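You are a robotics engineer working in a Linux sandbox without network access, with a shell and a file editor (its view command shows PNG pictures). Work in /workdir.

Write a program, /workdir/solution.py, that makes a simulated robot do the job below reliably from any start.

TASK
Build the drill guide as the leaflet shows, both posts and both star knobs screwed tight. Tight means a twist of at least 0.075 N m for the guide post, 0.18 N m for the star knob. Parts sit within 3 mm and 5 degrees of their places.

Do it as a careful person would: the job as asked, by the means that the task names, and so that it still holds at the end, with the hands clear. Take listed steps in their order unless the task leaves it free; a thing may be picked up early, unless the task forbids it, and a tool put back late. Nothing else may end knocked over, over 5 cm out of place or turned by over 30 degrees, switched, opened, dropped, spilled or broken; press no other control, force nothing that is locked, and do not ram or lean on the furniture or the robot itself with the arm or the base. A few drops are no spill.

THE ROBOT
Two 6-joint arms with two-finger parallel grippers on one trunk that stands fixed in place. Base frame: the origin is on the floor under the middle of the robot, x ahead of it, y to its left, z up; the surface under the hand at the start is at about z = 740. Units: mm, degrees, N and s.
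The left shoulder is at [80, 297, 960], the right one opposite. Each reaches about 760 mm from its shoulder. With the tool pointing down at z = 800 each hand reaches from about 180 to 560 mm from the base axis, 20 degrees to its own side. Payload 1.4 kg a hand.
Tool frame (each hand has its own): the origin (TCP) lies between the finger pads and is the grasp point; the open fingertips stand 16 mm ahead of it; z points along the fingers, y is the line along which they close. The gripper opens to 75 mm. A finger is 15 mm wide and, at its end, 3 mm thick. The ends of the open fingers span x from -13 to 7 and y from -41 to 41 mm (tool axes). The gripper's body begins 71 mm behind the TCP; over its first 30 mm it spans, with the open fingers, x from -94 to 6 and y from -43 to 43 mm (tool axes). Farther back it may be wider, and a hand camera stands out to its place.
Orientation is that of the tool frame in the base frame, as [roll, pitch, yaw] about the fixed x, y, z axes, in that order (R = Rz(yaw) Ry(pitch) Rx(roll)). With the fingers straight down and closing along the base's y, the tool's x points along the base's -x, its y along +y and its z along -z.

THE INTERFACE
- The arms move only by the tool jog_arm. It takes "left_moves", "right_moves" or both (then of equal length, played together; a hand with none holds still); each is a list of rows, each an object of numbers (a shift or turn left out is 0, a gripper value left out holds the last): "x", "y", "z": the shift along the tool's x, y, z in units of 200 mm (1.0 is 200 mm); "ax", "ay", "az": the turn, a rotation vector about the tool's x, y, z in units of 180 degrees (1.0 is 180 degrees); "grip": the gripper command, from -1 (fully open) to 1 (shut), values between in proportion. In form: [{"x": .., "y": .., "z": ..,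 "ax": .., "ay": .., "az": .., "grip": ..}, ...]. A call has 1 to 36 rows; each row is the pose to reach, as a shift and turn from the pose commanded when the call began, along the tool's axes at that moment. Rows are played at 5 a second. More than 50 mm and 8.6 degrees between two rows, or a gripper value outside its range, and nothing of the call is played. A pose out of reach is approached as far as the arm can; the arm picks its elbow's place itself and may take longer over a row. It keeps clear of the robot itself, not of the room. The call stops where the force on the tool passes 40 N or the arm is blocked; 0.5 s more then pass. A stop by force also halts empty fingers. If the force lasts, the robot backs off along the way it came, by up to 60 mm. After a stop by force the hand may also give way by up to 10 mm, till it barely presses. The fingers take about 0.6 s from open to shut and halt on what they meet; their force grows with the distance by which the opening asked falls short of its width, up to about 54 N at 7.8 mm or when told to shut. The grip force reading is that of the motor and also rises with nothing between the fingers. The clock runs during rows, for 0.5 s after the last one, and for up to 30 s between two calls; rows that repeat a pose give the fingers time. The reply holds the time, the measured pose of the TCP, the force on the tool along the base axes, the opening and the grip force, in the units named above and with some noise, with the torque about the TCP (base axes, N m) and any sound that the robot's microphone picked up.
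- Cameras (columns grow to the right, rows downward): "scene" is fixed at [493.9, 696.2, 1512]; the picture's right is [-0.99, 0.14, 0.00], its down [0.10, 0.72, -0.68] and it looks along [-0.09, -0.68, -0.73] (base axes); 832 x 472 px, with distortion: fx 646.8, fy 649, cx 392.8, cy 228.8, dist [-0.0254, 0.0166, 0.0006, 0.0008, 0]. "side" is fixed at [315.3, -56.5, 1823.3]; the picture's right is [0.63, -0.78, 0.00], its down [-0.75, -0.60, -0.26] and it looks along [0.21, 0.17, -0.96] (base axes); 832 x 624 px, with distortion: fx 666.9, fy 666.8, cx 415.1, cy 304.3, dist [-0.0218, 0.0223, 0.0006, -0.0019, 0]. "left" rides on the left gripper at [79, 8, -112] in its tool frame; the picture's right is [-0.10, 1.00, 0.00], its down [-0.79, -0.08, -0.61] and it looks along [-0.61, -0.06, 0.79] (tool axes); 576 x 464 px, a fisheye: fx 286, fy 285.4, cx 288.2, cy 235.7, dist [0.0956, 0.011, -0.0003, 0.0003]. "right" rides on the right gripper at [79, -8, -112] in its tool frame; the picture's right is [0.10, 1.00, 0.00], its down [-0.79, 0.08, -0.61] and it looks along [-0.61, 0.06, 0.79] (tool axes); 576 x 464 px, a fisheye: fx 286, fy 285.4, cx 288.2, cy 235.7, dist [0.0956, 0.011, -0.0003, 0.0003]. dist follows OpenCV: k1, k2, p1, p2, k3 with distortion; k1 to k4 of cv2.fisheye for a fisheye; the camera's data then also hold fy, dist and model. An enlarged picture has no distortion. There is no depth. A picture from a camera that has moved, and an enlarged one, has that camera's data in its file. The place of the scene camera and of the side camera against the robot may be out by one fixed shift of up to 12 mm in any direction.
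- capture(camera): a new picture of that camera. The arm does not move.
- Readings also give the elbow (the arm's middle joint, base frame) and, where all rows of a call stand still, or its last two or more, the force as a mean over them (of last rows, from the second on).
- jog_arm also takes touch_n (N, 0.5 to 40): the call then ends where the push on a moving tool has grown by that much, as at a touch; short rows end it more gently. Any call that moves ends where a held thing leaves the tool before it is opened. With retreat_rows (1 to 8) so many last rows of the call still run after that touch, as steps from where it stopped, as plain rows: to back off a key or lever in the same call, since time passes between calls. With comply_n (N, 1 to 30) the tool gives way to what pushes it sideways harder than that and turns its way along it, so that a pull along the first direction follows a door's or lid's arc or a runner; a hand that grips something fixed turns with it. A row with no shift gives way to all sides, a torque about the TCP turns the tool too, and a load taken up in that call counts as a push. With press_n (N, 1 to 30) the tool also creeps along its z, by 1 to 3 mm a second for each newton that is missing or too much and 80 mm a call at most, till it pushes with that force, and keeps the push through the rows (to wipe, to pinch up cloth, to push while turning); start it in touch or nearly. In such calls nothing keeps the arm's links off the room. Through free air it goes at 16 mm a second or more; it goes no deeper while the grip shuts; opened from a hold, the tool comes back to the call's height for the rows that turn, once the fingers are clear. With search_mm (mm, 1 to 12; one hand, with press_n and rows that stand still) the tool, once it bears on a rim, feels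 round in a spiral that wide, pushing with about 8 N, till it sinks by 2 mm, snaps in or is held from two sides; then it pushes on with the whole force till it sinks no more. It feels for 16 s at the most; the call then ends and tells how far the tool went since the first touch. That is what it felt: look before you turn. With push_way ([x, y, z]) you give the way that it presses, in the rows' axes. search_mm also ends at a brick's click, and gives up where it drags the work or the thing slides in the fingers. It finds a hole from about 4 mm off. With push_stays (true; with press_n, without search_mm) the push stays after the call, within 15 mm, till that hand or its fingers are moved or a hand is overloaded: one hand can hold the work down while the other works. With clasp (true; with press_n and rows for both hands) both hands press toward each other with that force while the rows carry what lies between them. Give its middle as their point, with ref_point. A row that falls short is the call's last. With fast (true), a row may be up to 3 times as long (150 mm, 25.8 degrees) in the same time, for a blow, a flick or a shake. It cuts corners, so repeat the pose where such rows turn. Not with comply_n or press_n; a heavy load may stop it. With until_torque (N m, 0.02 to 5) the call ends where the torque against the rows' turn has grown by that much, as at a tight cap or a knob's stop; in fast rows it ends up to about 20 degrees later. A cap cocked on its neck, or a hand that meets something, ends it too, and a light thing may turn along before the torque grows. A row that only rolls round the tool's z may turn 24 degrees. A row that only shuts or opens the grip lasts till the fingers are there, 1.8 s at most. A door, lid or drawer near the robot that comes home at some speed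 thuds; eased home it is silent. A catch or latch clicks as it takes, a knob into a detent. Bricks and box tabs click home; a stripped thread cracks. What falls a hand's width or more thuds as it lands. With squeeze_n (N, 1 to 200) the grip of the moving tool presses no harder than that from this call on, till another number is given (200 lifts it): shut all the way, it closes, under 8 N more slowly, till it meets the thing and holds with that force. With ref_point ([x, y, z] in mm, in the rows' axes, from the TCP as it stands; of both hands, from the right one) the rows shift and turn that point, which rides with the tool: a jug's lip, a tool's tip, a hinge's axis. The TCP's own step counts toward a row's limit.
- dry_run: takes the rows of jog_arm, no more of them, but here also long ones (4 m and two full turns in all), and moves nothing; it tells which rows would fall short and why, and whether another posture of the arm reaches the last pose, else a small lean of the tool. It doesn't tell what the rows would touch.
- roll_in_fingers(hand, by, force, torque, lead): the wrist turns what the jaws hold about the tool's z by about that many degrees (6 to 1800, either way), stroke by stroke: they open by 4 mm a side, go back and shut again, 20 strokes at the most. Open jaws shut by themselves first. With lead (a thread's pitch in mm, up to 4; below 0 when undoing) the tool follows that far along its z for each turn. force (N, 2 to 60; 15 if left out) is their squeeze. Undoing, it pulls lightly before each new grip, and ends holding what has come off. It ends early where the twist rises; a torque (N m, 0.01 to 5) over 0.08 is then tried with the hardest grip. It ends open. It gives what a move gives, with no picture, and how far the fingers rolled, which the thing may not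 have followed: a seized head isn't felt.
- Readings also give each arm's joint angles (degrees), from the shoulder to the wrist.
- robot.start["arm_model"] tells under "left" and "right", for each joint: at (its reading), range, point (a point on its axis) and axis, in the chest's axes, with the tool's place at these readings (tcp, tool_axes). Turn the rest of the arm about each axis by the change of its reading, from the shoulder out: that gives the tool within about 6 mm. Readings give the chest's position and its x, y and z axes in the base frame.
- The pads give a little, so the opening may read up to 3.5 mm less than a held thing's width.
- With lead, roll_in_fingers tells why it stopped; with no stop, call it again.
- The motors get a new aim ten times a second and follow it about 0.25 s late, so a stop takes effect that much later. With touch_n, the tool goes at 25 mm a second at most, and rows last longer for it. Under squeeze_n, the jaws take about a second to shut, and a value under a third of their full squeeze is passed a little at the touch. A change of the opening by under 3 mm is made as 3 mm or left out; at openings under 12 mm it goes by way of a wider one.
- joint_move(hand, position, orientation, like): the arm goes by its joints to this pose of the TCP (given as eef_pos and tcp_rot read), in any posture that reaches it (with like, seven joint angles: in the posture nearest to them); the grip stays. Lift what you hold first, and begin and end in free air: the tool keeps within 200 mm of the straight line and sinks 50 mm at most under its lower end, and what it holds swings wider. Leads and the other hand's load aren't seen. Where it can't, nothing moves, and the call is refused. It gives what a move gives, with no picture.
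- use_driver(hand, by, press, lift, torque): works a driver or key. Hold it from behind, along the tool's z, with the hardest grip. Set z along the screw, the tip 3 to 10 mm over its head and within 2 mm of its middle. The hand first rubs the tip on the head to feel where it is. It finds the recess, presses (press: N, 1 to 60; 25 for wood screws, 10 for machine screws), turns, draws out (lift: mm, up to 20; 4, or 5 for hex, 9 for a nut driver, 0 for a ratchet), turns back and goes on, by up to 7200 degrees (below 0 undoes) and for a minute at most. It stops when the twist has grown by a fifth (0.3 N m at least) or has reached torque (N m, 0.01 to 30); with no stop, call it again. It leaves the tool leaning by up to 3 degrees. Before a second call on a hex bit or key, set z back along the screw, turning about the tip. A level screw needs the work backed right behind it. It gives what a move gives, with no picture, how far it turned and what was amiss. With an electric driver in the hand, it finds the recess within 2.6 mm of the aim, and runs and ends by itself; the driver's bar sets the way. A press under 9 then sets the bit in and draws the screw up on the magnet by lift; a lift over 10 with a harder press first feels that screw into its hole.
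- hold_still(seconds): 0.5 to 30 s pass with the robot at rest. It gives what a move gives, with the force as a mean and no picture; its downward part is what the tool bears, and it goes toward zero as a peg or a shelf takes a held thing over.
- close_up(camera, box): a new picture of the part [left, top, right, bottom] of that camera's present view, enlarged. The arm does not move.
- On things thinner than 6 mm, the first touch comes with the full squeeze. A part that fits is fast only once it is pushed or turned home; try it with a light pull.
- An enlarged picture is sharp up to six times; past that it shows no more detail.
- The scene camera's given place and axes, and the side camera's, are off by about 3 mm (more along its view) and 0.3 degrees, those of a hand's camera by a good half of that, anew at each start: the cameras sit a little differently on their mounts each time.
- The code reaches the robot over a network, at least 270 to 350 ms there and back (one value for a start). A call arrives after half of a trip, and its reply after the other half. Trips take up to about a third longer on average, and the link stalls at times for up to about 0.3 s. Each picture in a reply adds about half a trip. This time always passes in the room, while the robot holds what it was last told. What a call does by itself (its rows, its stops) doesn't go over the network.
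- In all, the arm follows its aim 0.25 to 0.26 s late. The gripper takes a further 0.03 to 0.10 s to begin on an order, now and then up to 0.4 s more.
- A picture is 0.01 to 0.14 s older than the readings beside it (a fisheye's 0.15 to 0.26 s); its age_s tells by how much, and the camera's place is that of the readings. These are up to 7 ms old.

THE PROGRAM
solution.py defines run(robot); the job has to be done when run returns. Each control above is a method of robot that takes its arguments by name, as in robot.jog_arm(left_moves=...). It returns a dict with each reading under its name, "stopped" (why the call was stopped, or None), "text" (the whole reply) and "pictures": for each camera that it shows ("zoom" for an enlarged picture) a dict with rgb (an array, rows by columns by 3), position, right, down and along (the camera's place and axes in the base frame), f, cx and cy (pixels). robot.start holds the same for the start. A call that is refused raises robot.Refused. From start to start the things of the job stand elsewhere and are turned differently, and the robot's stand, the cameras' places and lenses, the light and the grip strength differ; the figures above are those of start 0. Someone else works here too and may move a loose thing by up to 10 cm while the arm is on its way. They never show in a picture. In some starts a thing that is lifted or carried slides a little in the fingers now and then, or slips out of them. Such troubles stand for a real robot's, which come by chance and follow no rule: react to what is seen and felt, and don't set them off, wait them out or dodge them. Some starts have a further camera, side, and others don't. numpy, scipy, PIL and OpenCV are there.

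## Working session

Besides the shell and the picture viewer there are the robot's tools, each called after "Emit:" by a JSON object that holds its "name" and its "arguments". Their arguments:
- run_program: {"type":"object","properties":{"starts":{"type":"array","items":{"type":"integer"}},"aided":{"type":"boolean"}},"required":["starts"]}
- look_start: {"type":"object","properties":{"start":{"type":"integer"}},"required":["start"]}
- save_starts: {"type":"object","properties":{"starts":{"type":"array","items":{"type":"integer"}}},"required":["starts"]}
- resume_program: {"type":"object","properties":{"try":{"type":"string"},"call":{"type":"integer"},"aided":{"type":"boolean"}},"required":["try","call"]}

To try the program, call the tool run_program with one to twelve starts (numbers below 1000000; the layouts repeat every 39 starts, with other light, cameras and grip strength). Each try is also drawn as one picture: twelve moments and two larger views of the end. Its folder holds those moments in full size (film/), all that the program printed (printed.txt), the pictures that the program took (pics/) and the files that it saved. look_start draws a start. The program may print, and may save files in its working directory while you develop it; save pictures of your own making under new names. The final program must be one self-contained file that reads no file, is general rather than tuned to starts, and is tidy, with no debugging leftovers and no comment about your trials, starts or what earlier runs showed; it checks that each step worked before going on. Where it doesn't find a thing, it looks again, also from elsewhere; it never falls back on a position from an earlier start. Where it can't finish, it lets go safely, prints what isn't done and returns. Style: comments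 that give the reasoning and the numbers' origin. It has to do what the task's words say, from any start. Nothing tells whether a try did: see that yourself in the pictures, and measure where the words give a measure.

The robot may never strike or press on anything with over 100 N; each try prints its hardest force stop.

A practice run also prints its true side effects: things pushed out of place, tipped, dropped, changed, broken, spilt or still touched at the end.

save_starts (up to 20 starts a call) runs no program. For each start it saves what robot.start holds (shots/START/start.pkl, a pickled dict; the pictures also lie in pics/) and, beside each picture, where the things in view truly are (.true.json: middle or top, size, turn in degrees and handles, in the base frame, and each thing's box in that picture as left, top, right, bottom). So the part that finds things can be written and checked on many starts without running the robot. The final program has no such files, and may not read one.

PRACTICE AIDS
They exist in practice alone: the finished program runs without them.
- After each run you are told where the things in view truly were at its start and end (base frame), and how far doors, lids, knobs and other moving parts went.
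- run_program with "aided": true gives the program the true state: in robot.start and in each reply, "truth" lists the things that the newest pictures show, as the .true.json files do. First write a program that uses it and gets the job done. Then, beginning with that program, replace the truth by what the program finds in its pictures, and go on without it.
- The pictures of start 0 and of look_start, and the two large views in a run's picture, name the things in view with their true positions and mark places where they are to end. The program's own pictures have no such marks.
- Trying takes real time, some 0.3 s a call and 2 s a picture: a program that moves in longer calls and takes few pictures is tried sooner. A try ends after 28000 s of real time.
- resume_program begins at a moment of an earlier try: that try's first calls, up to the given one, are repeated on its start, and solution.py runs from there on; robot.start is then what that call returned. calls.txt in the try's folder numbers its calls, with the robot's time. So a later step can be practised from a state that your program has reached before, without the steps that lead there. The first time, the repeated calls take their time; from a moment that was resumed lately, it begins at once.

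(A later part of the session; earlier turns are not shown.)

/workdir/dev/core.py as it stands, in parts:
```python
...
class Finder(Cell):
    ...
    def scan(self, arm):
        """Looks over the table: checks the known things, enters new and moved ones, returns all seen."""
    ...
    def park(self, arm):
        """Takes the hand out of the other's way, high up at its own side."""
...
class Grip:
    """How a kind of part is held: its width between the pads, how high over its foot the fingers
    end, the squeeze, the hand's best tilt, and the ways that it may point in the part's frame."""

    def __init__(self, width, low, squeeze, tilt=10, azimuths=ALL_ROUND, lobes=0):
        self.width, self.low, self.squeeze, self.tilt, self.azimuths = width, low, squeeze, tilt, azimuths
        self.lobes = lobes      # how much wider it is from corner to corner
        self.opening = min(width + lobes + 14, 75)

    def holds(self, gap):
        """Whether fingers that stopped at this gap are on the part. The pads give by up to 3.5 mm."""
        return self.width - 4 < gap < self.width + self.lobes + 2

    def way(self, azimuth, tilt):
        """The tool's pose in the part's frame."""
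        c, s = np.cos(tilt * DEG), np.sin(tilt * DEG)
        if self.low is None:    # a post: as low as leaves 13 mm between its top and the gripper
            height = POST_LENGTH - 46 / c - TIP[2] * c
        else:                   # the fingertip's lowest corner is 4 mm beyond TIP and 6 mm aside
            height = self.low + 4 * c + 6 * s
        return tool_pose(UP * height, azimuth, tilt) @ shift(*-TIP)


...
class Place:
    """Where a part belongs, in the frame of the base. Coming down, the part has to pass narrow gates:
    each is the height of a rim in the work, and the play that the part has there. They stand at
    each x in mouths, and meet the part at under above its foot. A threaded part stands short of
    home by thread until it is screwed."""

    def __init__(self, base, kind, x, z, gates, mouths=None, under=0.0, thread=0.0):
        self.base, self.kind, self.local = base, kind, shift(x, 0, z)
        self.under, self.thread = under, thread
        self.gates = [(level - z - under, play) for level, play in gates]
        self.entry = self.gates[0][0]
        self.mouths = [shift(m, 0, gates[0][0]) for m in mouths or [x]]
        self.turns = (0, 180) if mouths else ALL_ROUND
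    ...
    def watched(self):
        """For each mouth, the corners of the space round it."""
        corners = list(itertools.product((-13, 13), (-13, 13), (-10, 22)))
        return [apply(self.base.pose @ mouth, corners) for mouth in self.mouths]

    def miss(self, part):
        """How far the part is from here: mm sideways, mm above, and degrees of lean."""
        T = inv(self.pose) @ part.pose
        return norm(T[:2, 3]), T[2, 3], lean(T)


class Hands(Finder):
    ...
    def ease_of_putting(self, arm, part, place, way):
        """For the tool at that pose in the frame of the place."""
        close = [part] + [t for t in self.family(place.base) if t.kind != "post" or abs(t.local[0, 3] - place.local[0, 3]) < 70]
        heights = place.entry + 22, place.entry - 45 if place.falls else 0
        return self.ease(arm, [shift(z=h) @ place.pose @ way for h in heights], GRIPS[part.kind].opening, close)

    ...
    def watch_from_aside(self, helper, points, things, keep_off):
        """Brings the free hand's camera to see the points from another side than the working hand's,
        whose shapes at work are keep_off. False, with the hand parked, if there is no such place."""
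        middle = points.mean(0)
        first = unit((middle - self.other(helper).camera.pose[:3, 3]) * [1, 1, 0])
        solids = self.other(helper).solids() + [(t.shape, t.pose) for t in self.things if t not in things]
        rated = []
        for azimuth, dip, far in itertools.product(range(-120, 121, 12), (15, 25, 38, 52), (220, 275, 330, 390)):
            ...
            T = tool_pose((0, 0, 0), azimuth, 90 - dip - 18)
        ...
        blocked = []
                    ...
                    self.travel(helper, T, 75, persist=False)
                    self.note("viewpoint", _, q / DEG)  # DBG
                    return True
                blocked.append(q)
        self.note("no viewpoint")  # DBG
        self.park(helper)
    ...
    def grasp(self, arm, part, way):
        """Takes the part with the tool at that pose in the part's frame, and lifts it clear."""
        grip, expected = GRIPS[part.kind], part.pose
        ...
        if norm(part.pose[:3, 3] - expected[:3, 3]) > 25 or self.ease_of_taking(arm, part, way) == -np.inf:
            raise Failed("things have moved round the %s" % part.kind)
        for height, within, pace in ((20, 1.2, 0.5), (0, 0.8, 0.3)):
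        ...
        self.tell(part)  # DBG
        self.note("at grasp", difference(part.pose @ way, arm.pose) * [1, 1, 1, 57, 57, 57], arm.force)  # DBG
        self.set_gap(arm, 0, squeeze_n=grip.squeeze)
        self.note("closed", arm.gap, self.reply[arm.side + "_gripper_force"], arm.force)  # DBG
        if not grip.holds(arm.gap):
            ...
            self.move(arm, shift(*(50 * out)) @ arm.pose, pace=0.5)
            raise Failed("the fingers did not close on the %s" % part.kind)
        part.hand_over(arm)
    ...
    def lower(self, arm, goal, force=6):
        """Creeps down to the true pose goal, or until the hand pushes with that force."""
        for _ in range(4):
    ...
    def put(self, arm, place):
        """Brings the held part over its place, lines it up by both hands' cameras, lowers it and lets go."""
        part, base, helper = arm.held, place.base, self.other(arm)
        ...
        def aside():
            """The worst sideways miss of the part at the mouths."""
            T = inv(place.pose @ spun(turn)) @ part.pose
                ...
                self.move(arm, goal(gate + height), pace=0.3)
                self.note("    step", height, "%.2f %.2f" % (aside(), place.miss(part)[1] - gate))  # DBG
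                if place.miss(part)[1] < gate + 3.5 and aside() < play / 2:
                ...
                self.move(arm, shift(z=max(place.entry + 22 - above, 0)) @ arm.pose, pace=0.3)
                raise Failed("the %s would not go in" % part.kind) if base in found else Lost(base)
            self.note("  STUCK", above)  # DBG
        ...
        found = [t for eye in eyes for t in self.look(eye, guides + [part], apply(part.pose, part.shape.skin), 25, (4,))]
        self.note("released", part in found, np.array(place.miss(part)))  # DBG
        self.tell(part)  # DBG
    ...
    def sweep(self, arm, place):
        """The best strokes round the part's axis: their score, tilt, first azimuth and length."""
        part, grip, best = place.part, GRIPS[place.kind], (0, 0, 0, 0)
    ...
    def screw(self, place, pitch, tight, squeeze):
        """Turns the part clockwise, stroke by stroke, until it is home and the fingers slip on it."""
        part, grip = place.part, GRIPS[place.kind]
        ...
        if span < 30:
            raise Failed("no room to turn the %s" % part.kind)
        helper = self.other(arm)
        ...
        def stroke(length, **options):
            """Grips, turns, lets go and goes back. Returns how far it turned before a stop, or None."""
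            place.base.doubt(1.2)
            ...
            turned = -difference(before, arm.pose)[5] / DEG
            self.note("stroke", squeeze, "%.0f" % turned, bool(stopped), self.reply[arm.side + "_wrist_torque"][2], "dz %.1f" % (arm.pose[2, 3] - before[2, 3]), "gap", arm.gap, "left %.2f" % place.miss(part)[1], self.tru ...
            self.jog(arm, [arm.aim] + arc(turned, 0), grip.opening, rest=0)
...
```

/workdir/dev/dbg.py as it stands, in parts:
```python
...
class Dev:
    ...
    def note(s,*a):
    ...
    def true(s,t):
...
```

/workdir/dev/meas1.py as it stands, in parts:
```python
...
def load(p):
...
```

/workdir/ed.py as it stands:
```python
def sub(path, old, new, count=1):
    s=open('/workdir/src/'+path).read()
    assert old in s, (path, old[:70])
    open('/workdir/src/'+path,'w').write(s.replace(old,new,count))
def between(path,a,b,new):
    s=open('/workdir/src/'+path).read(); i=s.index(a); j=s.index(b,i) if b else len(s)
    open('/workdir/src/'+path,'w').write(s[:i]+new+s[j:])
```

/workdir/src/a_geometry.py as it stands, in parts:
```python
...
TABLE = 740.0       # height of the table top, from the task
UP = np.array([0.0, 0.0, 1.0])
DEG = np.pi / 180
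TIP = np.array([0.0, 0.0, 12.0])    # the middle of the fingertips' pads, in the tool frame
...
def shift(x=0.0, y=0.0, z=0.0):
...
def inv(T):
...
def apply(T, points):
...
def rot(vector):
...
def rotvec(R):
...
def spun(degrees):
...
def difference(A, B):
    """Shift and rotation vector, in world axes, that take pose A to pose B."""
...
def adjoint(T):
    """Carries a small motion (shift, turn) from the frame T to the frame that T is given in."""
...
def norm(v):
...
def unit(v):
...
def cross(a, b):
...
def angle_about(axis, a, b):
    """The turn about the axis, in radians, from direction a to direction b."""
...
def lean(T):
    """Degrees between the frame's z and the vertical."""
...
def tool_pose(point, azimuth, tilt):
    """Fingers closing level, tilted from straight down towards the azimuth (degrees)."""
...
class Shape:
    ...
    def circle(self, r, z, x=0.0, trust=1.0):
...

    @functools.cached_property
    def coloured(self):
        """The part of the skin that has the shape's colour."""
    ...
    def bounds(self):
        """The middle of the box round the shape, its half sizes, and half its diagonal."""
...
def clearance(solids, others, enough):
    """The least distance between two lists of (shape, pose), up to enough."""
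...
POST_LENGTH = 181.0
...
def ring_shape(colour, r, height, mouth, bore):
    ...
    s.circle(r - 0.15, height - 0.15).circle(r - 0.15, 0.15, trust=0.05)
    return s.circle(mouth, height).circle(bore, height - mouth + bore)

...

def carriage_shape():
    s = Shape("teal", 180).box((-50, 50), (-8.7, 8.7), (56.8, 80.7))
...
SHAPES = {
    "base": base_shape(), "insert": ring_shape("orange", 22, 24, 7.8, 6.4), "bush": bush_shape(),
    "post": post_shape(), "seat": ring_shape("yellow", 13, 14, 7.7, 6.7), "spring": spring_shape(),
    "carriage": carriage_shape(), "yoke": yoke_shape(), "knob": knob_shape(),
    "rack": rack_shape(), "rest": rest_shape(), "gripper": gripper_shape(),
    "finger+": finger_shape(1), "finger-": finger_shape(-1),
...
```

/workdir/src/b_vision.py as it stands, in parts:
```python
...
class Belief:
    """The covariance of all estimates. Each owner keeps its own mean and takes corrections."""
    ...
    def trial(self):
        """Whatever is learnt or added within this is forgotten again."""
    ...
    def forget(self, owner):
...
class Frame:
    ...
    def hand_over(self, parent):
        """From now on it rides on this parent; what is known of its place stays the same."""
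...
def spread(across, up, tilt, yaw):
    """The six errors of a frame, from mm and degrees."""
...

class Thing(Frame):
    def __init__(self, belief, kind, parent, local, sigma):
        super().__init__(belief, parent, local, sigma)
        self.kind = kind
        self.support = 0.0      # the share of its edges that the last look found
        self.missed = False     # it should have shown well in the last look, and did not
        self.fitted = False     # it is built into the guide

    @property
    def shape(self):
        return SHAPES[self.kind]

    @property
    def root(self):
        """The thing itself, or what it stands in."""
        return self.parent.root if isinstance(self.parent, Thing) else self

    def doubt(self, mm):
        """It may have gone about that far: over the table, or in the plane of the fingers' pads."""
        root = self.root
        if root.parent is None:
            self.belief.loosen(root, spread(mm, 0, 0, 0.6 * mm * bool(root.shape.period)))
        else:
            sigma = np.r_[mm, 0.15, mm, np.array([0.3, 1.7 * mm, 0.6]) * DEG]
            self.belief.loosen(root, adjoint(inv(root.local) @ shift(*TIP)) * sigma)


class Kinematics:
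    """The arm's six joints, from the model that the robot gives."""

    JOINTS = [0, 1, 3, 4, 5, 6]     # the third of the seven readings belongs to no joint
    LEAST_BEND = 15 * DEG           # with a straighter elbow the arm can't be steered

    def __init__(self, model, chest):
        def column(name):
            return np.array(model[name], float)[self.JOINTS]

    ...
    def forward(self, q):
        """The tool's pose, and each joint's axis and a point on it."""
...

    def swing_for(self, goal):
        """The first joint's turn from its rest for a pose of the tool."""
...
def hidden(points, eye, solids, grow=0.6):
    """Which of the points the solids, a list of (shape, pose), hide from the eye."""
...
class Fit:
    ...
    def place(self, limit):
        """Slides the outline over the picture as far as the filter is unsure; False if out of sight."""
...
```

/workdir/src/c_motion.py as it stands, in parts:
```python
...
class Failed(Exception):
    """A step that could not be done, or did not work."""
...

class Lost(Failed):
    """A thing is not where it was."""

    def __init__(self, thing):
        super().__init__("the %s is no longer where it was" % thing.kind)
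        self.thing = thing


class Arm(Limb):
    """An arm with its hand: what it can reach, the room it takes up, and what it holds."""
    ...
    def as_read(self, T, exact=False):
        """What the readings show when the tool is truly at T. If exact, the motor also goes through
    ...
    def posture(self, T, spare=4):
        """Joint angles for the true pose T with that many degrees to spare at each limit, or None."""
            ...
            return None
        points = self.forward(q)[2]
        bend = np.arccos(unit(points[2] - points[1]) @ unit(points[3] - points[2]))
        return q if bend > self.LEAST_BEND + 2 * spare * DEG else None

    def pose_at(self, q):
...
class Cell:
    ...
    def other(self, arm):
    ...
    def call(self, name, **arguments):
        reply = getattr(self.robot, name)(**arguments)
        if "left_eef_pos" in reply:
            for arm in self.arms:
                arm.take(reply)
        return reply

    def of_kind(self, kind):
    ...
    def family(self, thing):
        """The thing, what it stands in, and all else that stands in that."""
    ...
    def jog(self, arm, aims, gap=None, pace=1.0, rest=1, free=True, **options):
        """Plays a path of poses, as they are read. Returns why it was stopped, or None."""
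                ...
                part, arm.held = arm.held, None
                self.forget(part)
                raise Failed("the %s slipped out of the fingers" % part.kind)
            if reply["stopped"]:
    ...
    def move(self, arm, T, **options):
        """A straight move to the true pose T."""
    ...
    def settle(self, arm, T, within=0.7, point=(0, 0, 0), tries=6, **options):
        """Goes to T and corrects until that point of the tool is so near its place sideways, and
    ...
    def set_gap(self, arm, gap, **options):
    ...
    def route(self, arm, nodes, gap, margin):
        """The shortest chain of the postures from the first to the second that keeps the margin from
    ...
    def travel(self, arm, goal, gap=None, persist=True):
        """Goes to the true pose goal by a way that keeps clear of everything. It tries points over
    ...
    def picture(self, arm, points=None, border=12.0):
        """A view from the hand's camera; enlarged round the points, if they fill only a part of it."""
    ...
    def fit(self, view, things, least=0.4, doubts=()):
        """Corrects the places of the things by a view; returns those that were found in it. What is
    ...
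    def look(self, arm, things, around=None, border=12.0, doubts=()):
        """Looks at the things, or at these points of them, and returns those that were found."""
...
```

View /workdir/pics/m.png

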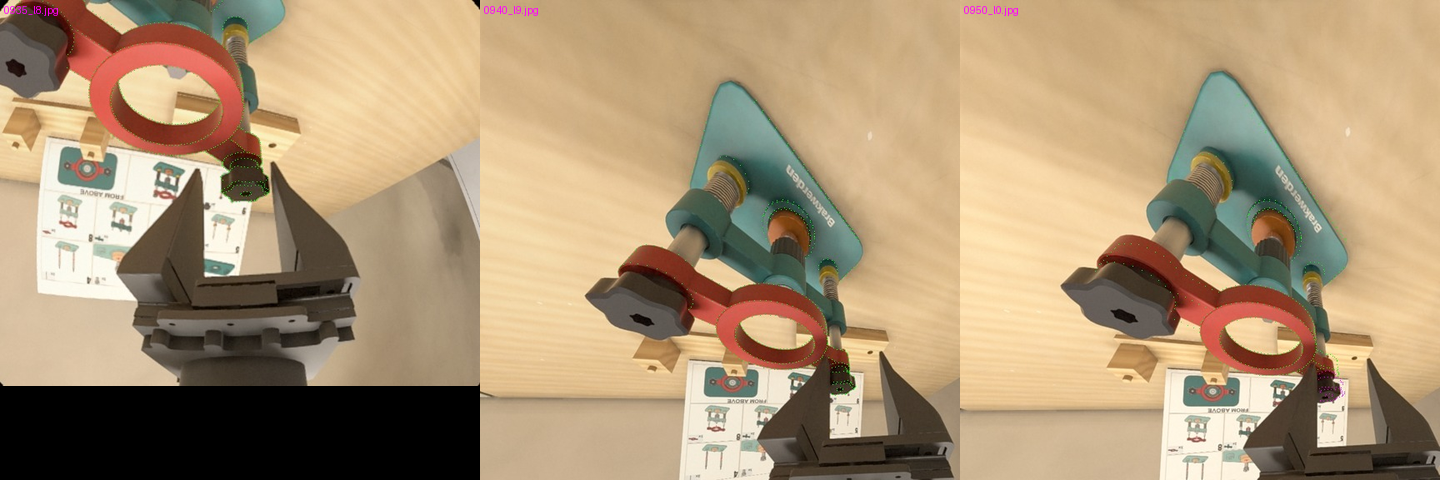

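```bash
cd /workdir && rm -rf src_v3 && cp -r src src_v3 && cat > /tmp/e1.py <<'E'
import sys; sys.path.insert(0,'/workdir')
from ed import *
# ---- geometry
sub('a_geometry.py','''    @functools.cached_property
    def coloured(self):''','''    def resting(self, point, azimuth, tilt):
        """Its pose on the table, with its middle over the point and its axis tilted towards the azimuth."""
        T = spun(azimuth) @ pose(rot([0, tilt * DEG, 0]))
        return shift(*(point[:2] - apply(T, self.bounds[0])[:2]), TABLE - apply(T, self.skin)[:, 2].min()) @ T

    @functools.cached_property
    def coloured(self):''')
sub('a_geometry.py','''    return s.circle(mouth, height).circle(bore, height - mouth + bore)''','''    return s.circle(mouth, height).circle(bore, height - mouth + bore).circle(bore, 0)''')
# ---- vision
between('b_vision.py','class Thing(Frame):','class Kinematics:','''class Thing(Frame):
    def __init__(self, belief, kind, parent, local, sigma):
        super().__init__(belief, parent, local, sigma)
        self.kind = kind
        self.support = 0.0      # the share of its edges that the last look found
        self.missed = False     # it should have shown well in the last look, and did not
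        self.fitted = False     # it is built into the guide

    @property
    def shape(self):
        return SHAPES[self.kind]

    @property
    def middle(self):
        return apply(self.pose, self.shape.bounds[0])

    @property
    def root(self):
        """The thing itself, or what it stands in."""
        return self.parent.root if isinstance(self.parent, Thing) else self

    def loosen(self, sigma):
        """Adds errors that are meant in the room's axes, about the thing's middle."""
        self.belief.loosen(self, adjoint(inv(self.pose) @ shift(*self.middle)) * sigma)

    def doubt(self, mm):
        """It may have gone about that far: over the table, or in the plane of the fingers' pads."""
        root = self.root
        if root.parent is None:
            root.loosen(spread(mm, 0, 0, 0.6 * mm * (root.shape.period > 0 or lean(root.pose) > 10)))
        else:
            sigma = np.r_[mm, 0.15, mm, np.array([0.3, 1.7 * mm, 0.6]) * DEG]
            self.belief.loosen(root, adjoint(inv(root.local) @ shift(*TIP)) * sigma)


''')
# ---- motion
between('c_motion.py','class Lost(Failed):','class Arm(Limb):','''class Lost(Failed):
    """A thing is not where it was."""

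    def __init__(self, thing, how="is no longer where it was"):
        super().__init__("the %s %s" % (thing.kind, how))
        self.kind, self.near = thing.kind, thing.middle


''')
sub('c_motion.py','''        points = self.forward(q)[2]
        bend = np.arccos(unit(points[2] - points[1]) @ unit(points[3] - points[2]))
        return q if bend > self.LEAST_BEND + 2 * spare * DEG else None
''','''        return q if self.bend(q) > self.LEAST_BEND + 2 * spare * DEG else None
''')
sub('b_vision.py','''    def swing_for(self, goal):''','''    def bend(self, q):
        """How far the elbow is from straight."""
        upper, fore = self.points[2] - self.points[1], self.points[3] - self.points[2]
        return q[2] - self.rest[2] + angle_about(self.axes[1], upper, fore)

    def swing_for(self, goal):''')
sub('c_motion.py','''        reply = getattr(self.robot, name)(**arguments)
''','''        try:
            reply = getattr(self.robot, name)(**arguments)
        except self.robot.Refused as refusal:
            raise Failed("%s was refused: %s" % (name, refusal)) from refusal
''')
sub('c_motion.py','''                self.forget(part)
                raise Failed("the %s slipped out of the fingers" % part.kind)''','''                lost = Lost(part, "slipped out of the fingers")
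                self.forget(part)
                raise lost''')
E
python3 /tmp/e1.py && cat > src/e_hands.py <<'E'


# ---------------------------------------------------------------------------------------------
# Taking parts and putting them in place
# ---------------------------------------------------------------------------------------------

TILTS = (0, 10, 20, 28, 36, 44, 52)
ALL_ROUND = range(0, 360, 10)
ACROSS = [a + b for a in (0, 180) for b in range(-50, 51, 10)]      # fingers clear of the two posts
CREEP = 3.3     # mm that a press of 6 N or more goes through free air in each row but the first


class Grip:
    """How a kind of part is held: its width between the pads, how high over its foot the fingers
    end, the squeeze, the hand's best tilt, and the ways that it may point in the part's frame.
    A part that has fallen over is held at one of the waists, which are heights over its foot."""

    def __init__(self, width, low, squeeze, waists, tilt=10, azimuths=ALL_ROUND, lobes=0):
        self.width, self.low, self.squeeze, self.waists = width, low, squeeze, waists
        self.tilt, self.azimuths = tilt, azimuths
        self.lobes = lobes      # how much wider it is from corner to corner
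        self.opening = min(width + lobes + 14, 75)

    def holds(self, gap):
        """Whether fingers that stopped at this gap are on the part. The pads give by up to 3.5 mm."""
        return self.width - 4 < gap < self.width + self.lobes + 2

    def way(self, azimuth, tilt, height=None):
        """The tool's pose in the part's frame."""
        c, s = np.cos(tilt * DEG), np.sin(tilt * DEG)
        if height is None and self.low is None:     # a post: its top is to stay 13 mm from the gripper
            height = POST_LENGTH - 46 / c - TIP[2] * c
        elif height is None:    # the fingertip's lowest corner is 4 mm beyond TIP and 6 mm aside
            height = self.low + 4 * c + 6 * s
        return tool_pose(UP * height, azimuth, tilt) @ shift(*-TIP)

    def choices(self, T):
        """The cost, and the arguments for way(), of each hold on a part in the pose T; cheapest first."""
        if lean(T) < 12:
            holds = itertools.product(self.azimuths, TILTS, [None])
        else:
            # The fingers have to close level, and to come from above.
            slopes = {a: abs((T @ spun(a))[2, 1]) for a in self.azimuths}
            level = [a for a in slopes if slopes[a] < max(0.1, min(slopes.values()) + 0.01)]
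            holds = [hold for hold in itertools.product(level, range(-180, 180, 6), self.waists)
                     if (T @ self.way(*hold))[2, 2] < -0.55]
        return sorted(((((hold[1] - self.tilt) / 12) ** 2, hold) for hold in holds), key=lambda pair: pair[0])


# At a tilt of 10 degrees a push from below goes through the wrist's axes. At other tilts the soft
# wrist gives way, and the part is carried sideways. Seats and springs want more tilt: with it the
# hand can take them farther down their posts.
GRIPS = {
    "base": Grip(57.7, 10.2, 54, [], 8, ACROSS),    # by the rim round its pocket
    "insert": Grip(44, 13.5, 35, [12, 18]), "bush": Grip(18.8, 22.5, 40, [25]),
    "post": Grip(12, None, 45, [90]), "seat": Grip(26, 2.5, 25, [7], 30), "spring": Grip(19.4, 28, 18, [32], 20),
    "carriage": Grip(11.5, 89, 54, [96], 15),       # by its shank
    "yoke": Grip(71.7, 3, 40, [8], 10, ACROSS),
    "knob": Grip(25.5, 7, 35, [13], 10, [a + b for a in range(0, 360, 60) for b in (0, 10, 50)], lobes=4),
}


class Place:
    """Where a part belongs, in the frame of the base. Coming down, the part has to pass narrow gates:
    each is the height of a rim in the work, and the play that the part has there. They stand at
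    each x in mouths, and meet the part at under above its foot. A threaded part stands short of
    home by thread until it is screwed."""

    def __init__(self, base, kind, x, z, gates, mouths=None, under=0.0, thread=0.0):
        self.base, self.kind, self.local = base, kind, shift(x, 0, z)
        self.under, self.thread = under, thread
        self.gates = [(level - z - under, play) for level, play in gates]
        self.entry = self.gates[0][0]
        self.mouths = [shift(m, 0, gates[0][0]) for m in mouths or [x]]
        self.turns = (0, 180) if mouths else ALL_ROUND
        self.falls = kind in ("seat", "spring")     # it is let go on its post, and slides home
        self.part = None

    @property
    def pose(self):
        return self.base.pose @ self.local

    def watched(self):
        """For each mouth, the corners of the space round it."""
        corners = list(itertools.product((-13, 13), (-13, 13), (-10, 22)))
        return [apply(self.base.pose @ mouth, corners) for mouth in self.mouths]

    def miss(self, part):
        """How far the part is from here: mm sideways, mm above, and degrees of lean."""
        T = inv(self.pose) @ part.pose
        return norm(T[:2, 3]), T[2, 3], lean(T)


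class Hands(Finder):
    # Planning --------------------------------------------------------------------------------

    def ease(self, arm, poses, gap, close):
        """How well the arm can work at all these poses: 0 with 14 mm of room, a straight wrist and
        a bent elbow. With the elbow nearly straight, its play puts the hand 5 mm off, unseen."""
        postures = [arm.posture(T) for T in poses]
        if any(q is None for q in postures):
            return -np.inf
        room = min(self.room(arm, q, gap, 14, close, alone=True) for q in postures)
        if room < 2:
            return -np.inf
        q = postures[0]
        cramped = any(arm.posture(T, 8) is None for T in poses)
        stretched = max(4.5 - min(arm.bend(q) for q in postures) / (10 * DEG), 0)
        return 6 * np.log(room / 14) - 1.5 * abs(q[5]) - 2 * abs(q[4] - np.pi / 2) - 2 * cramped - stretched ** 2

    def ease_of_taking(self, arm, part, T):
        """For the tool at the pose T."""
        close = [part, part.parent] + self.of_kind("rest") * (part.kind == "carriage")
        return self.ease(arm, [T, shift(z=35) @ T], GRIPS[part.kind].opening, close)

    def ease_of_putting(self, arm, part, place, way):
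        """For the tool at that pose in the frame of the place."""
        close = [part] + [t for t in self.family(place.base)
                          if t.kind != "post" or abs(t.local[0, 3] - place.local[0, 3]) < 70]
        heights = place.entry + 22, place.entry - 45 if place.falls else 0
        return self.ease(arm, [shift(z=h) @ place.pose @ way for h in heights], GRIPS[part.kind].opening, close)

    def plan(self, part, ease_of_leaving, turns):
        """The best score, arm and pose of the tool in the part's frame, for taking the part and leaving
        it elsewhere with one of these turns about its own axis; and that turn."""
        grip, best = GRIPS[part.kind], (-np.inf, None, None, None)
        for arm in sorted(self.arms, key=lambda a: norm(a.shoulder - part.middle)):
            @functools.cache
            def leaving(*hold):
                return ease_of_leaving(arm, grip.way(*hold))

            for cost, (azimuth, tilt, height) in grip.choices(part.pose):
                if -cost - 1 < best[0]:
                    break
                way = grip.way(azimuth, tilt, height)
                score = self.ease_of_taking(arm, part, part.pose @ way) - cost
                if score > best[0]:
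                    ease, turn = max((leaving((azimuth + turn) % 360, tilt, height), turn) for turn in turns)
                    if score + ease > best[0]:
                        best = score + ease, arm, way, turn
                        hold = azimuth, tilt, height  # DBG
            if best[0] > -8:
                break
        best[1] and self.note("plan", part.kind, best[1].side, best[0], hold)  # DBG
        return best

    def watch_from_aside(self, helper, points, things, keep_off):
        """Brings the free hand's camera to see the points from another side than the working hand's,
        whose shapes at work are keep_off. False, with the hand parked, if there is no such place."""
        middle = points.mean(0)
        first = unit((middle - self.other(helper).camera.pose[:3, 3]) * [1, 1, 0])
        solids = self.other(helper).solids() + [(t.shape, t.pose) for t in self.things if t not in things]
        rated = []
        for azimuth, dip, far in itertools.product(range(-120, 121, 12), (15, 25, 38, 52), (220, 275, 330, 390)):
            way = apply(spun(azimuth), [np.cos(dip * DEG), 0, -np.sin(dip * DEG)])
            # The points are to appear 20 degrees above the picture's middle, clear of the fingers.
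            T = tool_pose((0, 0, 0), azimuth, 90 - dip - 18)
            T = shift(*(middle - far * way - apply(T, helper.mount[:3, 3]))) @ T
            q = helper.posture(T)
            if q is not None and q[2] < 148 * DEG:      # folded farther, the arm meets the trunk
                across = abs(cross(first, unit(way * [1, 1, 0]))[2])
                rated.append((min(across, 0.95) - abs(dip - 25) / 150 - far / 600 - 0.05 * abs(q[5])
                              - hidden(points, middle - far * way, solids).mean(), T, q))
        blocked = []
        for _, T, q in sorted(rated, key=lambda r: -r[0]):
            if (len(blocked) < 5 and all(norm(q - other) > 25 * DEG for other in blocked)
                    and self.room(helper, q, 75) > 25 and clearance(helper.solids(q, 75), keep_off, 45) >= 45):
                with contextlib.suppress(Blocked):
                    self.travel(helper, T, 75, persist=False)
                    self.note("viewpoint", _, q / DEG)  # DBG
                    return True
                blocked.append(q)
        self.note("no viewpoint")  # DBG
        self.park(helper)
        return False

    # Taking and setting down -----------------------------------------------------------------

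    @staticmethod
    def way_out(part, T):
        """Tall things are come at and left along the fingers, as their tops are in the way above."""
        tall = part.kind in ("post", "spring") or (part.kind == "seat" and part.root.kind == "base")
        return -T[:3, 2] if tall else UP

    def back_off(self, arm, part, distance=30):
        self.move(arm, shift(*(distance * self.way_out(part, arm.pose))) @ arm.pose, pace=0.3)

    def grasp(self, arm, part, way):
        """Takes the part with the tool at that pose in the part's frame, and lifts it clear."""
        grip, expected = GRIPS[part.kind], part.middle
        out = self.way_out(part, part.pose @ way)
        self.park(self.other(arm))
        self.travel(arm, shift(*(50 * out)) @ part.pose @ way, grip.opening)
        # It, or something beside it, may have been moved while the hand was on its way.
        part.loosen(spread(1 if part.parent else 3, 0, 0, 2 * bool(part.shape.period)))
        self.scan(arm)
        if not self.look(arm, [part], border=25):
            raise Lost(part)
        if norm(part.middle - expected) > 25 or self.ease_of_taking(arm, part, part.pose @ way) == -np.inf:
            raise Failed("things have moved round the %s" % part.kind)
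        for height, within, pace in ((20, 1.2, 0.5), (0, 0.8, 0.3)):
            self.settle(arm, shift(*(height * out)) @ part.pose @ way, within, pace=pace)
            if not self.look(arm, [part], doubts=(2,)) and part.missed:
                self.back_off(arm, part, 50 - height)
                raise Lost(part)
        self.settle(arm, part.pose @ way, 1.5, pace=0.3)
        self.tell(part)  # DBG
        self.note("at grasp", difference(part.pose @ way, arm.pose) * [1, 1, 1, 57, 57, 57], arm.force)  # DBG
        self.set_gap(arm, 0, squeeze_n=grip.squeeze)
        self.note("closed", arm.gap, self.reply[arm.side + "_gripper_force"], arm.force)  # DBG
        if not grip.holds(arm.gap):
            self.set_gap(arm, grip.opening)
            self.back_off(arm, part, 50)
            raise Lost(part, "did not come between the fingers")
        out = part.pose[:3, 2] if part.parent else UP
        part.hand_over(arm)
        arm.held, arm.source = part, part.pose
        self.belief.loosen(part, spread(0.8, 0.5, 0.7, 2 * bool(part.shape.period)))
        self.move(arm, shift(*(45 * out)) @ arm.pose, pace=0.3, rest=2)
        part.doubt(1)
        self.look(arm, [part], doubts=(4, 12))
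        self.note("lifted", arm.gap, arm.force, difference(inv(way), part.local) * [1, 1, 1, 57, 57, 57])  # DBG
        self.tell(part)  # DBG

    def lower(self, arm, goal, force=6):
        """Creeps down to the true pose goal, or until the hand pushes with that force."""
        for _ in range(5):
            before = arm.read
            path = arm.as_read(goal)[:3, 3] - before[:3, 3]
            depth = min(-path[2], 60)
            self.jog(arm, [arm.aim], rest=max(round(depth / CREEP), 1), press_n=force,
                     push_way=(unit(path) @ before[:3, :3]).tolist())
            self.note("  lower", depth, difference(before, arm.read) * [1, 1, 1, 57, 57, 57], arm.force)  # DBG
            gone = before[2, 3] - arm.read[2, 3]
            if gone < 15 or -path[2] - gone < 12:
                break

    def set_down(self, arm, T):
        """Leaves the held part on the table, in the pose T."""
        part = arm.held
        self.travel(arm, shift(z=30) @ T @ inv(part.local))
        part.doubt(1)
        self.look(arm, [part], doubts=(4, 12))
        self.move(arm, shift(z=8) @ T @ inv(part.local), pace=0.3)
        self.lower(arm, shift(z=-10) @ T @ inv(part.local))
        arm.held = None
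        self.set_gap(arm, GRIPS[part.kind].opening, rest=2)
        part.put(None, T, np.zeros(6))
        part.loosen(spread(4, 0.1, 0.05, 3 * (part.shape.period > 0 or lean(T) > 10)))
        self.back_off(arm, part, 50)
        if not self.look(arm, [part], border=25, doubts=(8,)):
            raise Lost(part)
        self.tell(part)  # DBG

    def carry(self, part, poses):
        """Takes the part to the first of these poses on the table that a hand can bring it to; it may
        be turned about its own axis as well. False if there is none."""
        for T in poses:
            def ease(arm, way):
                return self.ease_of_taking(arm, part, T @ way) if abs((T @ way)[2, 1]) < 0.2 else -np.inf

            _, arm, way, turn = self.plan(part, ease, (0, 180) if part.shape.period == 180 else ALL_ROUND)
            if arm:
                self.grasp(arm, part, way)
                self.set_down(arm, T @ spun(turn))
                return True
        return False

    # Putting ---------------------------------------------------------------------------------

    def guides(self, place):
        """The parts of the work that show best where the place is."""
        kinds = ("base", "post", "yoke") if place.mouths[0][2, 3] > POST_LENGTH else ("base", "insert")
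        return [t for t in self.family(place.base) if t.kind in kinds]

    def put(self, arm, place):
        """Brings the held part over its place, lines it up by both hands' cameras, lowers it and lets go."""
        part, base, helper, guides = arm.held, place.base, self.other(arm), self.guides(place)
        ease, turn = max((self.ease_of_putting(arm, part, place, spun(turn) @ inv(part.local)), turn)
                         for turn in place.turns)
        if ease == -np.inf:
            self.set_down(arm, arm.source)
            raise Failed("the %s lay too badly in the fingers" % part.kind)

        def goal(height):
            return shift(z=height) @ place.pose @ spun(turn) @ inv(part.local)

        def tell(tag):  # DBG
            T = inv(place.pose @ spun(turn)) @ part.pose  # DBG
            self.note("  " + tag, T[:3, 3], rotvec(T) / DEG, "F", arm.force, "gap", arm.gap)  # DBG

        def aside():
            """The worst sideways miss of the part at the mouths."""
            T = inv(place.pose @ spun(turn)) @ part.pose
            ends = np.array([(mouth[0, 3] - place.local[0, 3], 0, place.under) for mouth in place.mouths])
            return norm((apply(T, ends) - ends)[:, :2]).max()

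        def above():
            return place.miss(part)[1]

        def overview(looking):
            """Whether the work was seen."""
            found = [t for eye in looking for t in self.look(eye, guides + [part], border=20, doubts=(4, 12))]
            return any(t in guides for t in found)

        def line_up(gate, play):
            self.settle(arm, goal(gate + 9), 1.5, apply(part.local, place.under * UP), pace=0.3)
            if gate == place.entry:
                for eye, points in itertools.product(eyes, place.watched()):
                    self.look(eye, guides + [part], points, 20, (3,))
            tell("seen")  # DBG
            # A joint that reverses sticks for a while and bends the path. So every correction is
            # made on the way down, and the hand goes up again if the last one is not enough.
            for height in (6, 3.8, 2.4, 1.2, 9, 6, 3.8, 2.4, 1.2):
                self.move(arm, goal(gate + height), pace=0.3)
                self.note("    step", height, "%.2f %.2f" % (aside(), above() - gate))  # DBG
                if above() < gate + 3.5 and aside() < play / 2:
                    break
            tell("hover")  # DBG

        self.travel(arm, goal(place.entry + 22))
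        base.doubt(1)
        part.doubt(2)
        eyes, seen = [arm], overview([arm])
        postures = [arm.posture(goal(h), -10) for h in (place.entry, max(place.entry - 100, 0))]
        at_work = [solid for q in postures if q is not None for solid in arm.solids(q)]
        if self.watch_from_aside(helper, np.vstack(place.watched()), guides + [part], at_work):
            eyes.append(helper)
            seen |= overview([helper])
        if not seen:
            raise Lost(base)
        lowest = place.thread
        if place.falls:
            # The hand can follow only until the top of the post nears the gripper.
            lowest = place.gates[-1][0] - 6
            while (q := arm.posture(goal(lowest - 2), 2)) is not None and self.room(arm, q, None, 10, guides) > 7:
                lowest -= 2
        gates = list(place.gates)
        for attempt in itertools.count():
            gate, play = gates[0]
            line_up(gate, play)
            self.lower(arm, goal(gates[1][0] + 14 if gates[1:] else lowest - 8 * (not place.falls)))
            tell("down")  # DBG
            if gates[1:] and above() < gate - 8:
                gates.pop(0)
                continue
            if place.falls and not gates[1:]:
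                # If it has caught on the post's shoulder, it tips in once it is free.
                self.note("  CAUGHT" if above() > gate - 4 else "  passed")  # DBG
                if above() > gate - 4:
                    self.move(arm, shift(z=2) @ arm.pose, pace=0.3)
                break
            base.doubt(1 + aside() / 2)
            part.doubt(1)
            seen = overview(eyes)
            if seen and lowest + 3 < above() < gate - 5 and aside() < 4:
                # It is in, and rubs: the hand goes to where the part now points, and pushes harder.
                self.note("  RUBS", above())  # DBG
                self.move(arm, goal(above()), pace=0.3)
                self.lower(arm, goal(lowest - 8), 10)
                base.doubt(1)
                seen = overview(eyes)
            tell("checked")  # DBG
            if seen and above() < lowest + 3 and aside() < 4:
                break
            self.note("  STUCK", above())  # DBG
            if not seen or aside() > 4 or attempt > 7:
                self.move(arm, shift(z=max(place.entry + 22 - above(), 0)) @ arm.pose, pace=0.3)
                raise Failed("the %s would not go in" % part.kind) if seen else Lost(base)
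            self.move(arm, shift(z=max(gate + 12 - above(), 0)) @ arm.pose, pace=0.3)
            base.doubt(0.7)
            part.doubt(0.7)
        arm.held = None
        self.set_gap(arm, GRIPS[part.kind].opening, rest=2)
        part.put(base, place.local @ shift(z=place.thread) @ spun(turn), np.zeros(6))
        base.doubt(1)
        self.back_off(arm, part)
        self.confirm(place, part, eyes)

    def confirm(self, place, part, eyes):
        """Looks whether the part that was let go has settled in its place, or hangs at a gate."""
        poses = [part.local] + [shift(z=gate - place.thread) @ part.local for gate, _ in place.gates if gate > 15]
        sigma = spread(0.7, 1.5, 1.5, 2 * bool(part.shape.period))
        points = np.vstack([apply(place.base.pose @ T, part.shape.skin) for T in poses[:1] + poses[-1:]])
        views = [self.picture(eye, points, 25) for eye in eyes]
        for view in views:
            self.fit(view, self.guides(place), doubts=(4,))
        supports = []
        for T in poses:
            with self.belief.trial():
                part.put(place.base, T, sigma)
                supports.append(sum(part.support for view in views if self.fit(view, [part])))
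        part.put(place.base, poses[np.argmax(supports)], sigma)
        for view in views:
            self.fit(view, [part])
        off, above, tilt = place.miss(part)
        self.note("released", supports, np.array(place.miss(part)), self.true(part))  # DBG
        if not any(supports):
            lost = Lost(part, "is not in its place")
            self.forget(part)
            raise lost
        if off > 3 or above > place.thread + 3 or tilt > 6:
            raise Failed("the %s has not settled in its place" % part.kind)
        place.part, part.fitted = part, True

    # Screwing --------------------------------------------------------------------------------

    def sweep(self, arm, place):
        """The best strokes round the part's axis: their score, tilt, first azimuth and length."""
        part, grip, best = place.part, GRIPS[place.kind], (0, 0, 0, 0)
        close = [part] + [t for t in self.family(place.base) if t.kind == "yoke"]
        for tilt in TILTS[:5]:
            poses = [shift(*place.pose[:3, 3]) @ grip.way(a, tilt) for a in ALL_ROUND]
            postures = [arm.posture(T) for T in poses]
            free = [q is not None and arm.posture(shift(z=35) @ T) is not None and arm.bend(q) > 35 * DEG
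                    and self.room(arm, q, grip.opening, 16, close, True, part) > 15 for T, q in zip(poses, postures)]
            for i in np.flatnonzero(free):
                n = 0
                while n < 16 and free[i - n - 1]:
                    n += 1
                roll = abs(postures[i - n // 2][5])
                best = max(best, (10 * n - 2.5 * abs(tilt - 10) - 10 * roll, tilt, 10 * i, 10 * n))
        return best

    def screw(self, place, pitch, tight, squeeze):
        """Turns the part clockwise, stroke by stroke, until it is home and the fingers slip on it."""
        part, grip = place.part, GRIPS[place.kind]
        (_, tilt, first, span), arm = max(((self.sweep(arm, place), arm) for arm in self.arms), key=lambda s: s[0])
        self.note("sweep", arm.side, tilt, first, span)  # DBG
        if span < 30:
            raise Failed("no room to turn the %s" % part.kind)
        helper, guides = self.other(arm), [t for t in self.family(place.base) if t.kind in ("base", "yoke")]

        def way(turned):
            return shift(*place.pose[:2, 3], part.pose[2, 3]) @ grip.way(first - turned, tilt)

        def arc(start, end):
            return [arm.as_read(way(a)) for a in np.linspace(start, end, 2 + int(abs(end - start) / 7.9))[1:]]

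        def stroke(length, **options):
            """Grips, turns, lets go and goes back. Returns how far it turned before a stop, or None."""
            place.base.doubt(1.2)
            self.belief.loosen(part, spread(0.05, 0.4, 0.1, 30 * bool(part.shape.period)))
            if not self.look(arm, guides + [part], doubts=(5,)):
                self.back_off(arm, part)
                raise Lost(place.base)
            self.settle(arm, way(0), 1.2, TIP, pace=0.5)
            self.set_gap(arm, 0, squeeze_n=squeeze, rest=0)
            if not grip.holds(arm.gap):
                self.set_gap(arm, grip.opening)
                self.back_off(arm, part)
                raise Failed("the fingers did not close on the %s" % part.kind)
            before = arm.pose
            stopped = self.jog(arm, arc(0, length), rest=0, press_n=8, push_way=(-arm.read[2, :3]).tolist(), **options)
            turned = -difference(before, arm.pose)[5] / DEG
            self.note("stroke", squeeze, "%.0f" % turned, bool(stopped), self.reply[arm.side + "_wrist_torque"][2], "dz %.1f" % (arm.pose[2, 3] - before[2, 3]), "gap", arm.gap, "left %.2f" % place.miss(part)[1], self.true(part), self.true(place.base))  # DBG
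            self.jog(arm, [arm.aim] + arc(turned, 0), grip.opening, rest=0)
            part.local = part.local @ shift(z=-np.clip(place.miss(part)[1], 0, pitch * turned / 360)) @ spun(-turned)
            return turned if stopped else None

        def is_home():
            """Twice the twist may also stop the hand early in the thread, so the height is measured anew."""
            self.belief.loosen(part, spread(0, 1.5, 0, 0))
            for eye in eyes:
                self.look(eye, guides + [part], foot, 20, (4,))
            self.note("  home?", place.miss(part)[1], part.support)  # DBG
            return place.miss(part)[1] < 2

        self.park(helper)
        self.travel(arm, shift(*(30 * self.way_out(part, way(0)))) @ way(0), grip.opening)
        at_work = [solid for a in np.linspace(0, span, 7) for solid in arm.solids(arm.posture(way(a), -10))]
        foot = apply(place.pose, list(itertools.product((-16, 16), (-16, 16), (-5, 25))))
        eyes = [arm] + [helper] * self.watch_from_aside(helper, foot, guides + [part], at_work)
        stops = 0
        for _ in range(int(1.5 * place.thread / pitch * 360 / span) + 5):
            turned = stroke(span, until_torque=tight)
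            stops = 0 if turned is None else stops + 1 if turned < 45 else 1
            if stops >= 2 and is_home():
                break
        else:
            if not is_home():
                self.back_off(arm, part)
                raise Failed("the %s does not go down its thread" % part.kind)
        # The torque reading is too rough to trust alone. Fingers that slip at this squeeze give
        # about twice the twist that is asked, and the thread bears much more.
        for _ in range(2):
            stroke(min(span, 65 if grip.lobes else 40))
        self.back_off(arm, part)
        self.note("screwed", np.array(place.miss(part)), self.true(part))  # DBG
E
cat > /tmp/e2.py <<'E'
import sys; sys.path.insert(0,'/workdir')
from ed import *
between('c_motion.py','    def room(self','    def route(','''    def room(self, arm, q, gap=None, enough=40.0, close=(), alone=False, without=None):
        """How far the arm, in posture q, and what it holds keep from the things, the table and,
        unless alone, the other arm. If things are named as close, the fingers and what they hold
        may touch these and the table. One thing may be left out altogether."""
        solids = arm.solids(q, gap)
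        front, body = solids[:2], solids[2:]
        if arm.held:
            front.append((arm.held.shape, body[0][1] @ arm.held.local))
        # The other arm is given 20 mm more, since the robot's own guard stops short of it.
        least = clearance(front + body, [] if alone else self.other(arm).solids(), enough + 20) - 20
        for shape, T in body if close else front + body:
            least = min(least, (shape.skin @ T[2, :3]).min() + T[2, 3] - TABLE)
        things = [thing for thing in self.things if thing not in (arm.held, without)]
        least = clearance(body, [(thing.shape, thing.pose) for thing in things], least)
        return clearance(front, [(thing.shape, thing.pose) for thing in things if thing not in close], least)

''')
E
python3 /tmp/e2.py; ./build.sh; python3 - <<'E'
import sys; sys.path.insert(0,'/workdir/dev')
from dbg import *
st=pickle.load(open('/workdir/shots/0/start.pkl','rb'))
a=Arm(Belief(),'left',st); print(a.limits/DEG, a.bend(a.q)/DEG, a.q/DEG)
p=a.forward(a.q)[2]; print(np.arccos(unit(p[2]-p[1])@unit(p[3]-p[2]))/DEG)
E
```

```text
[[-148.  173.]
 [ -88.  118.]
 [   2.  175.]
 [ -88.   88.]
 [   2.  178.]
 [-118.  118.]] 78.04200221952044 [ 9.5  4.8 91.8 83.3 90.2  9.4]
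78.0420027152072
```

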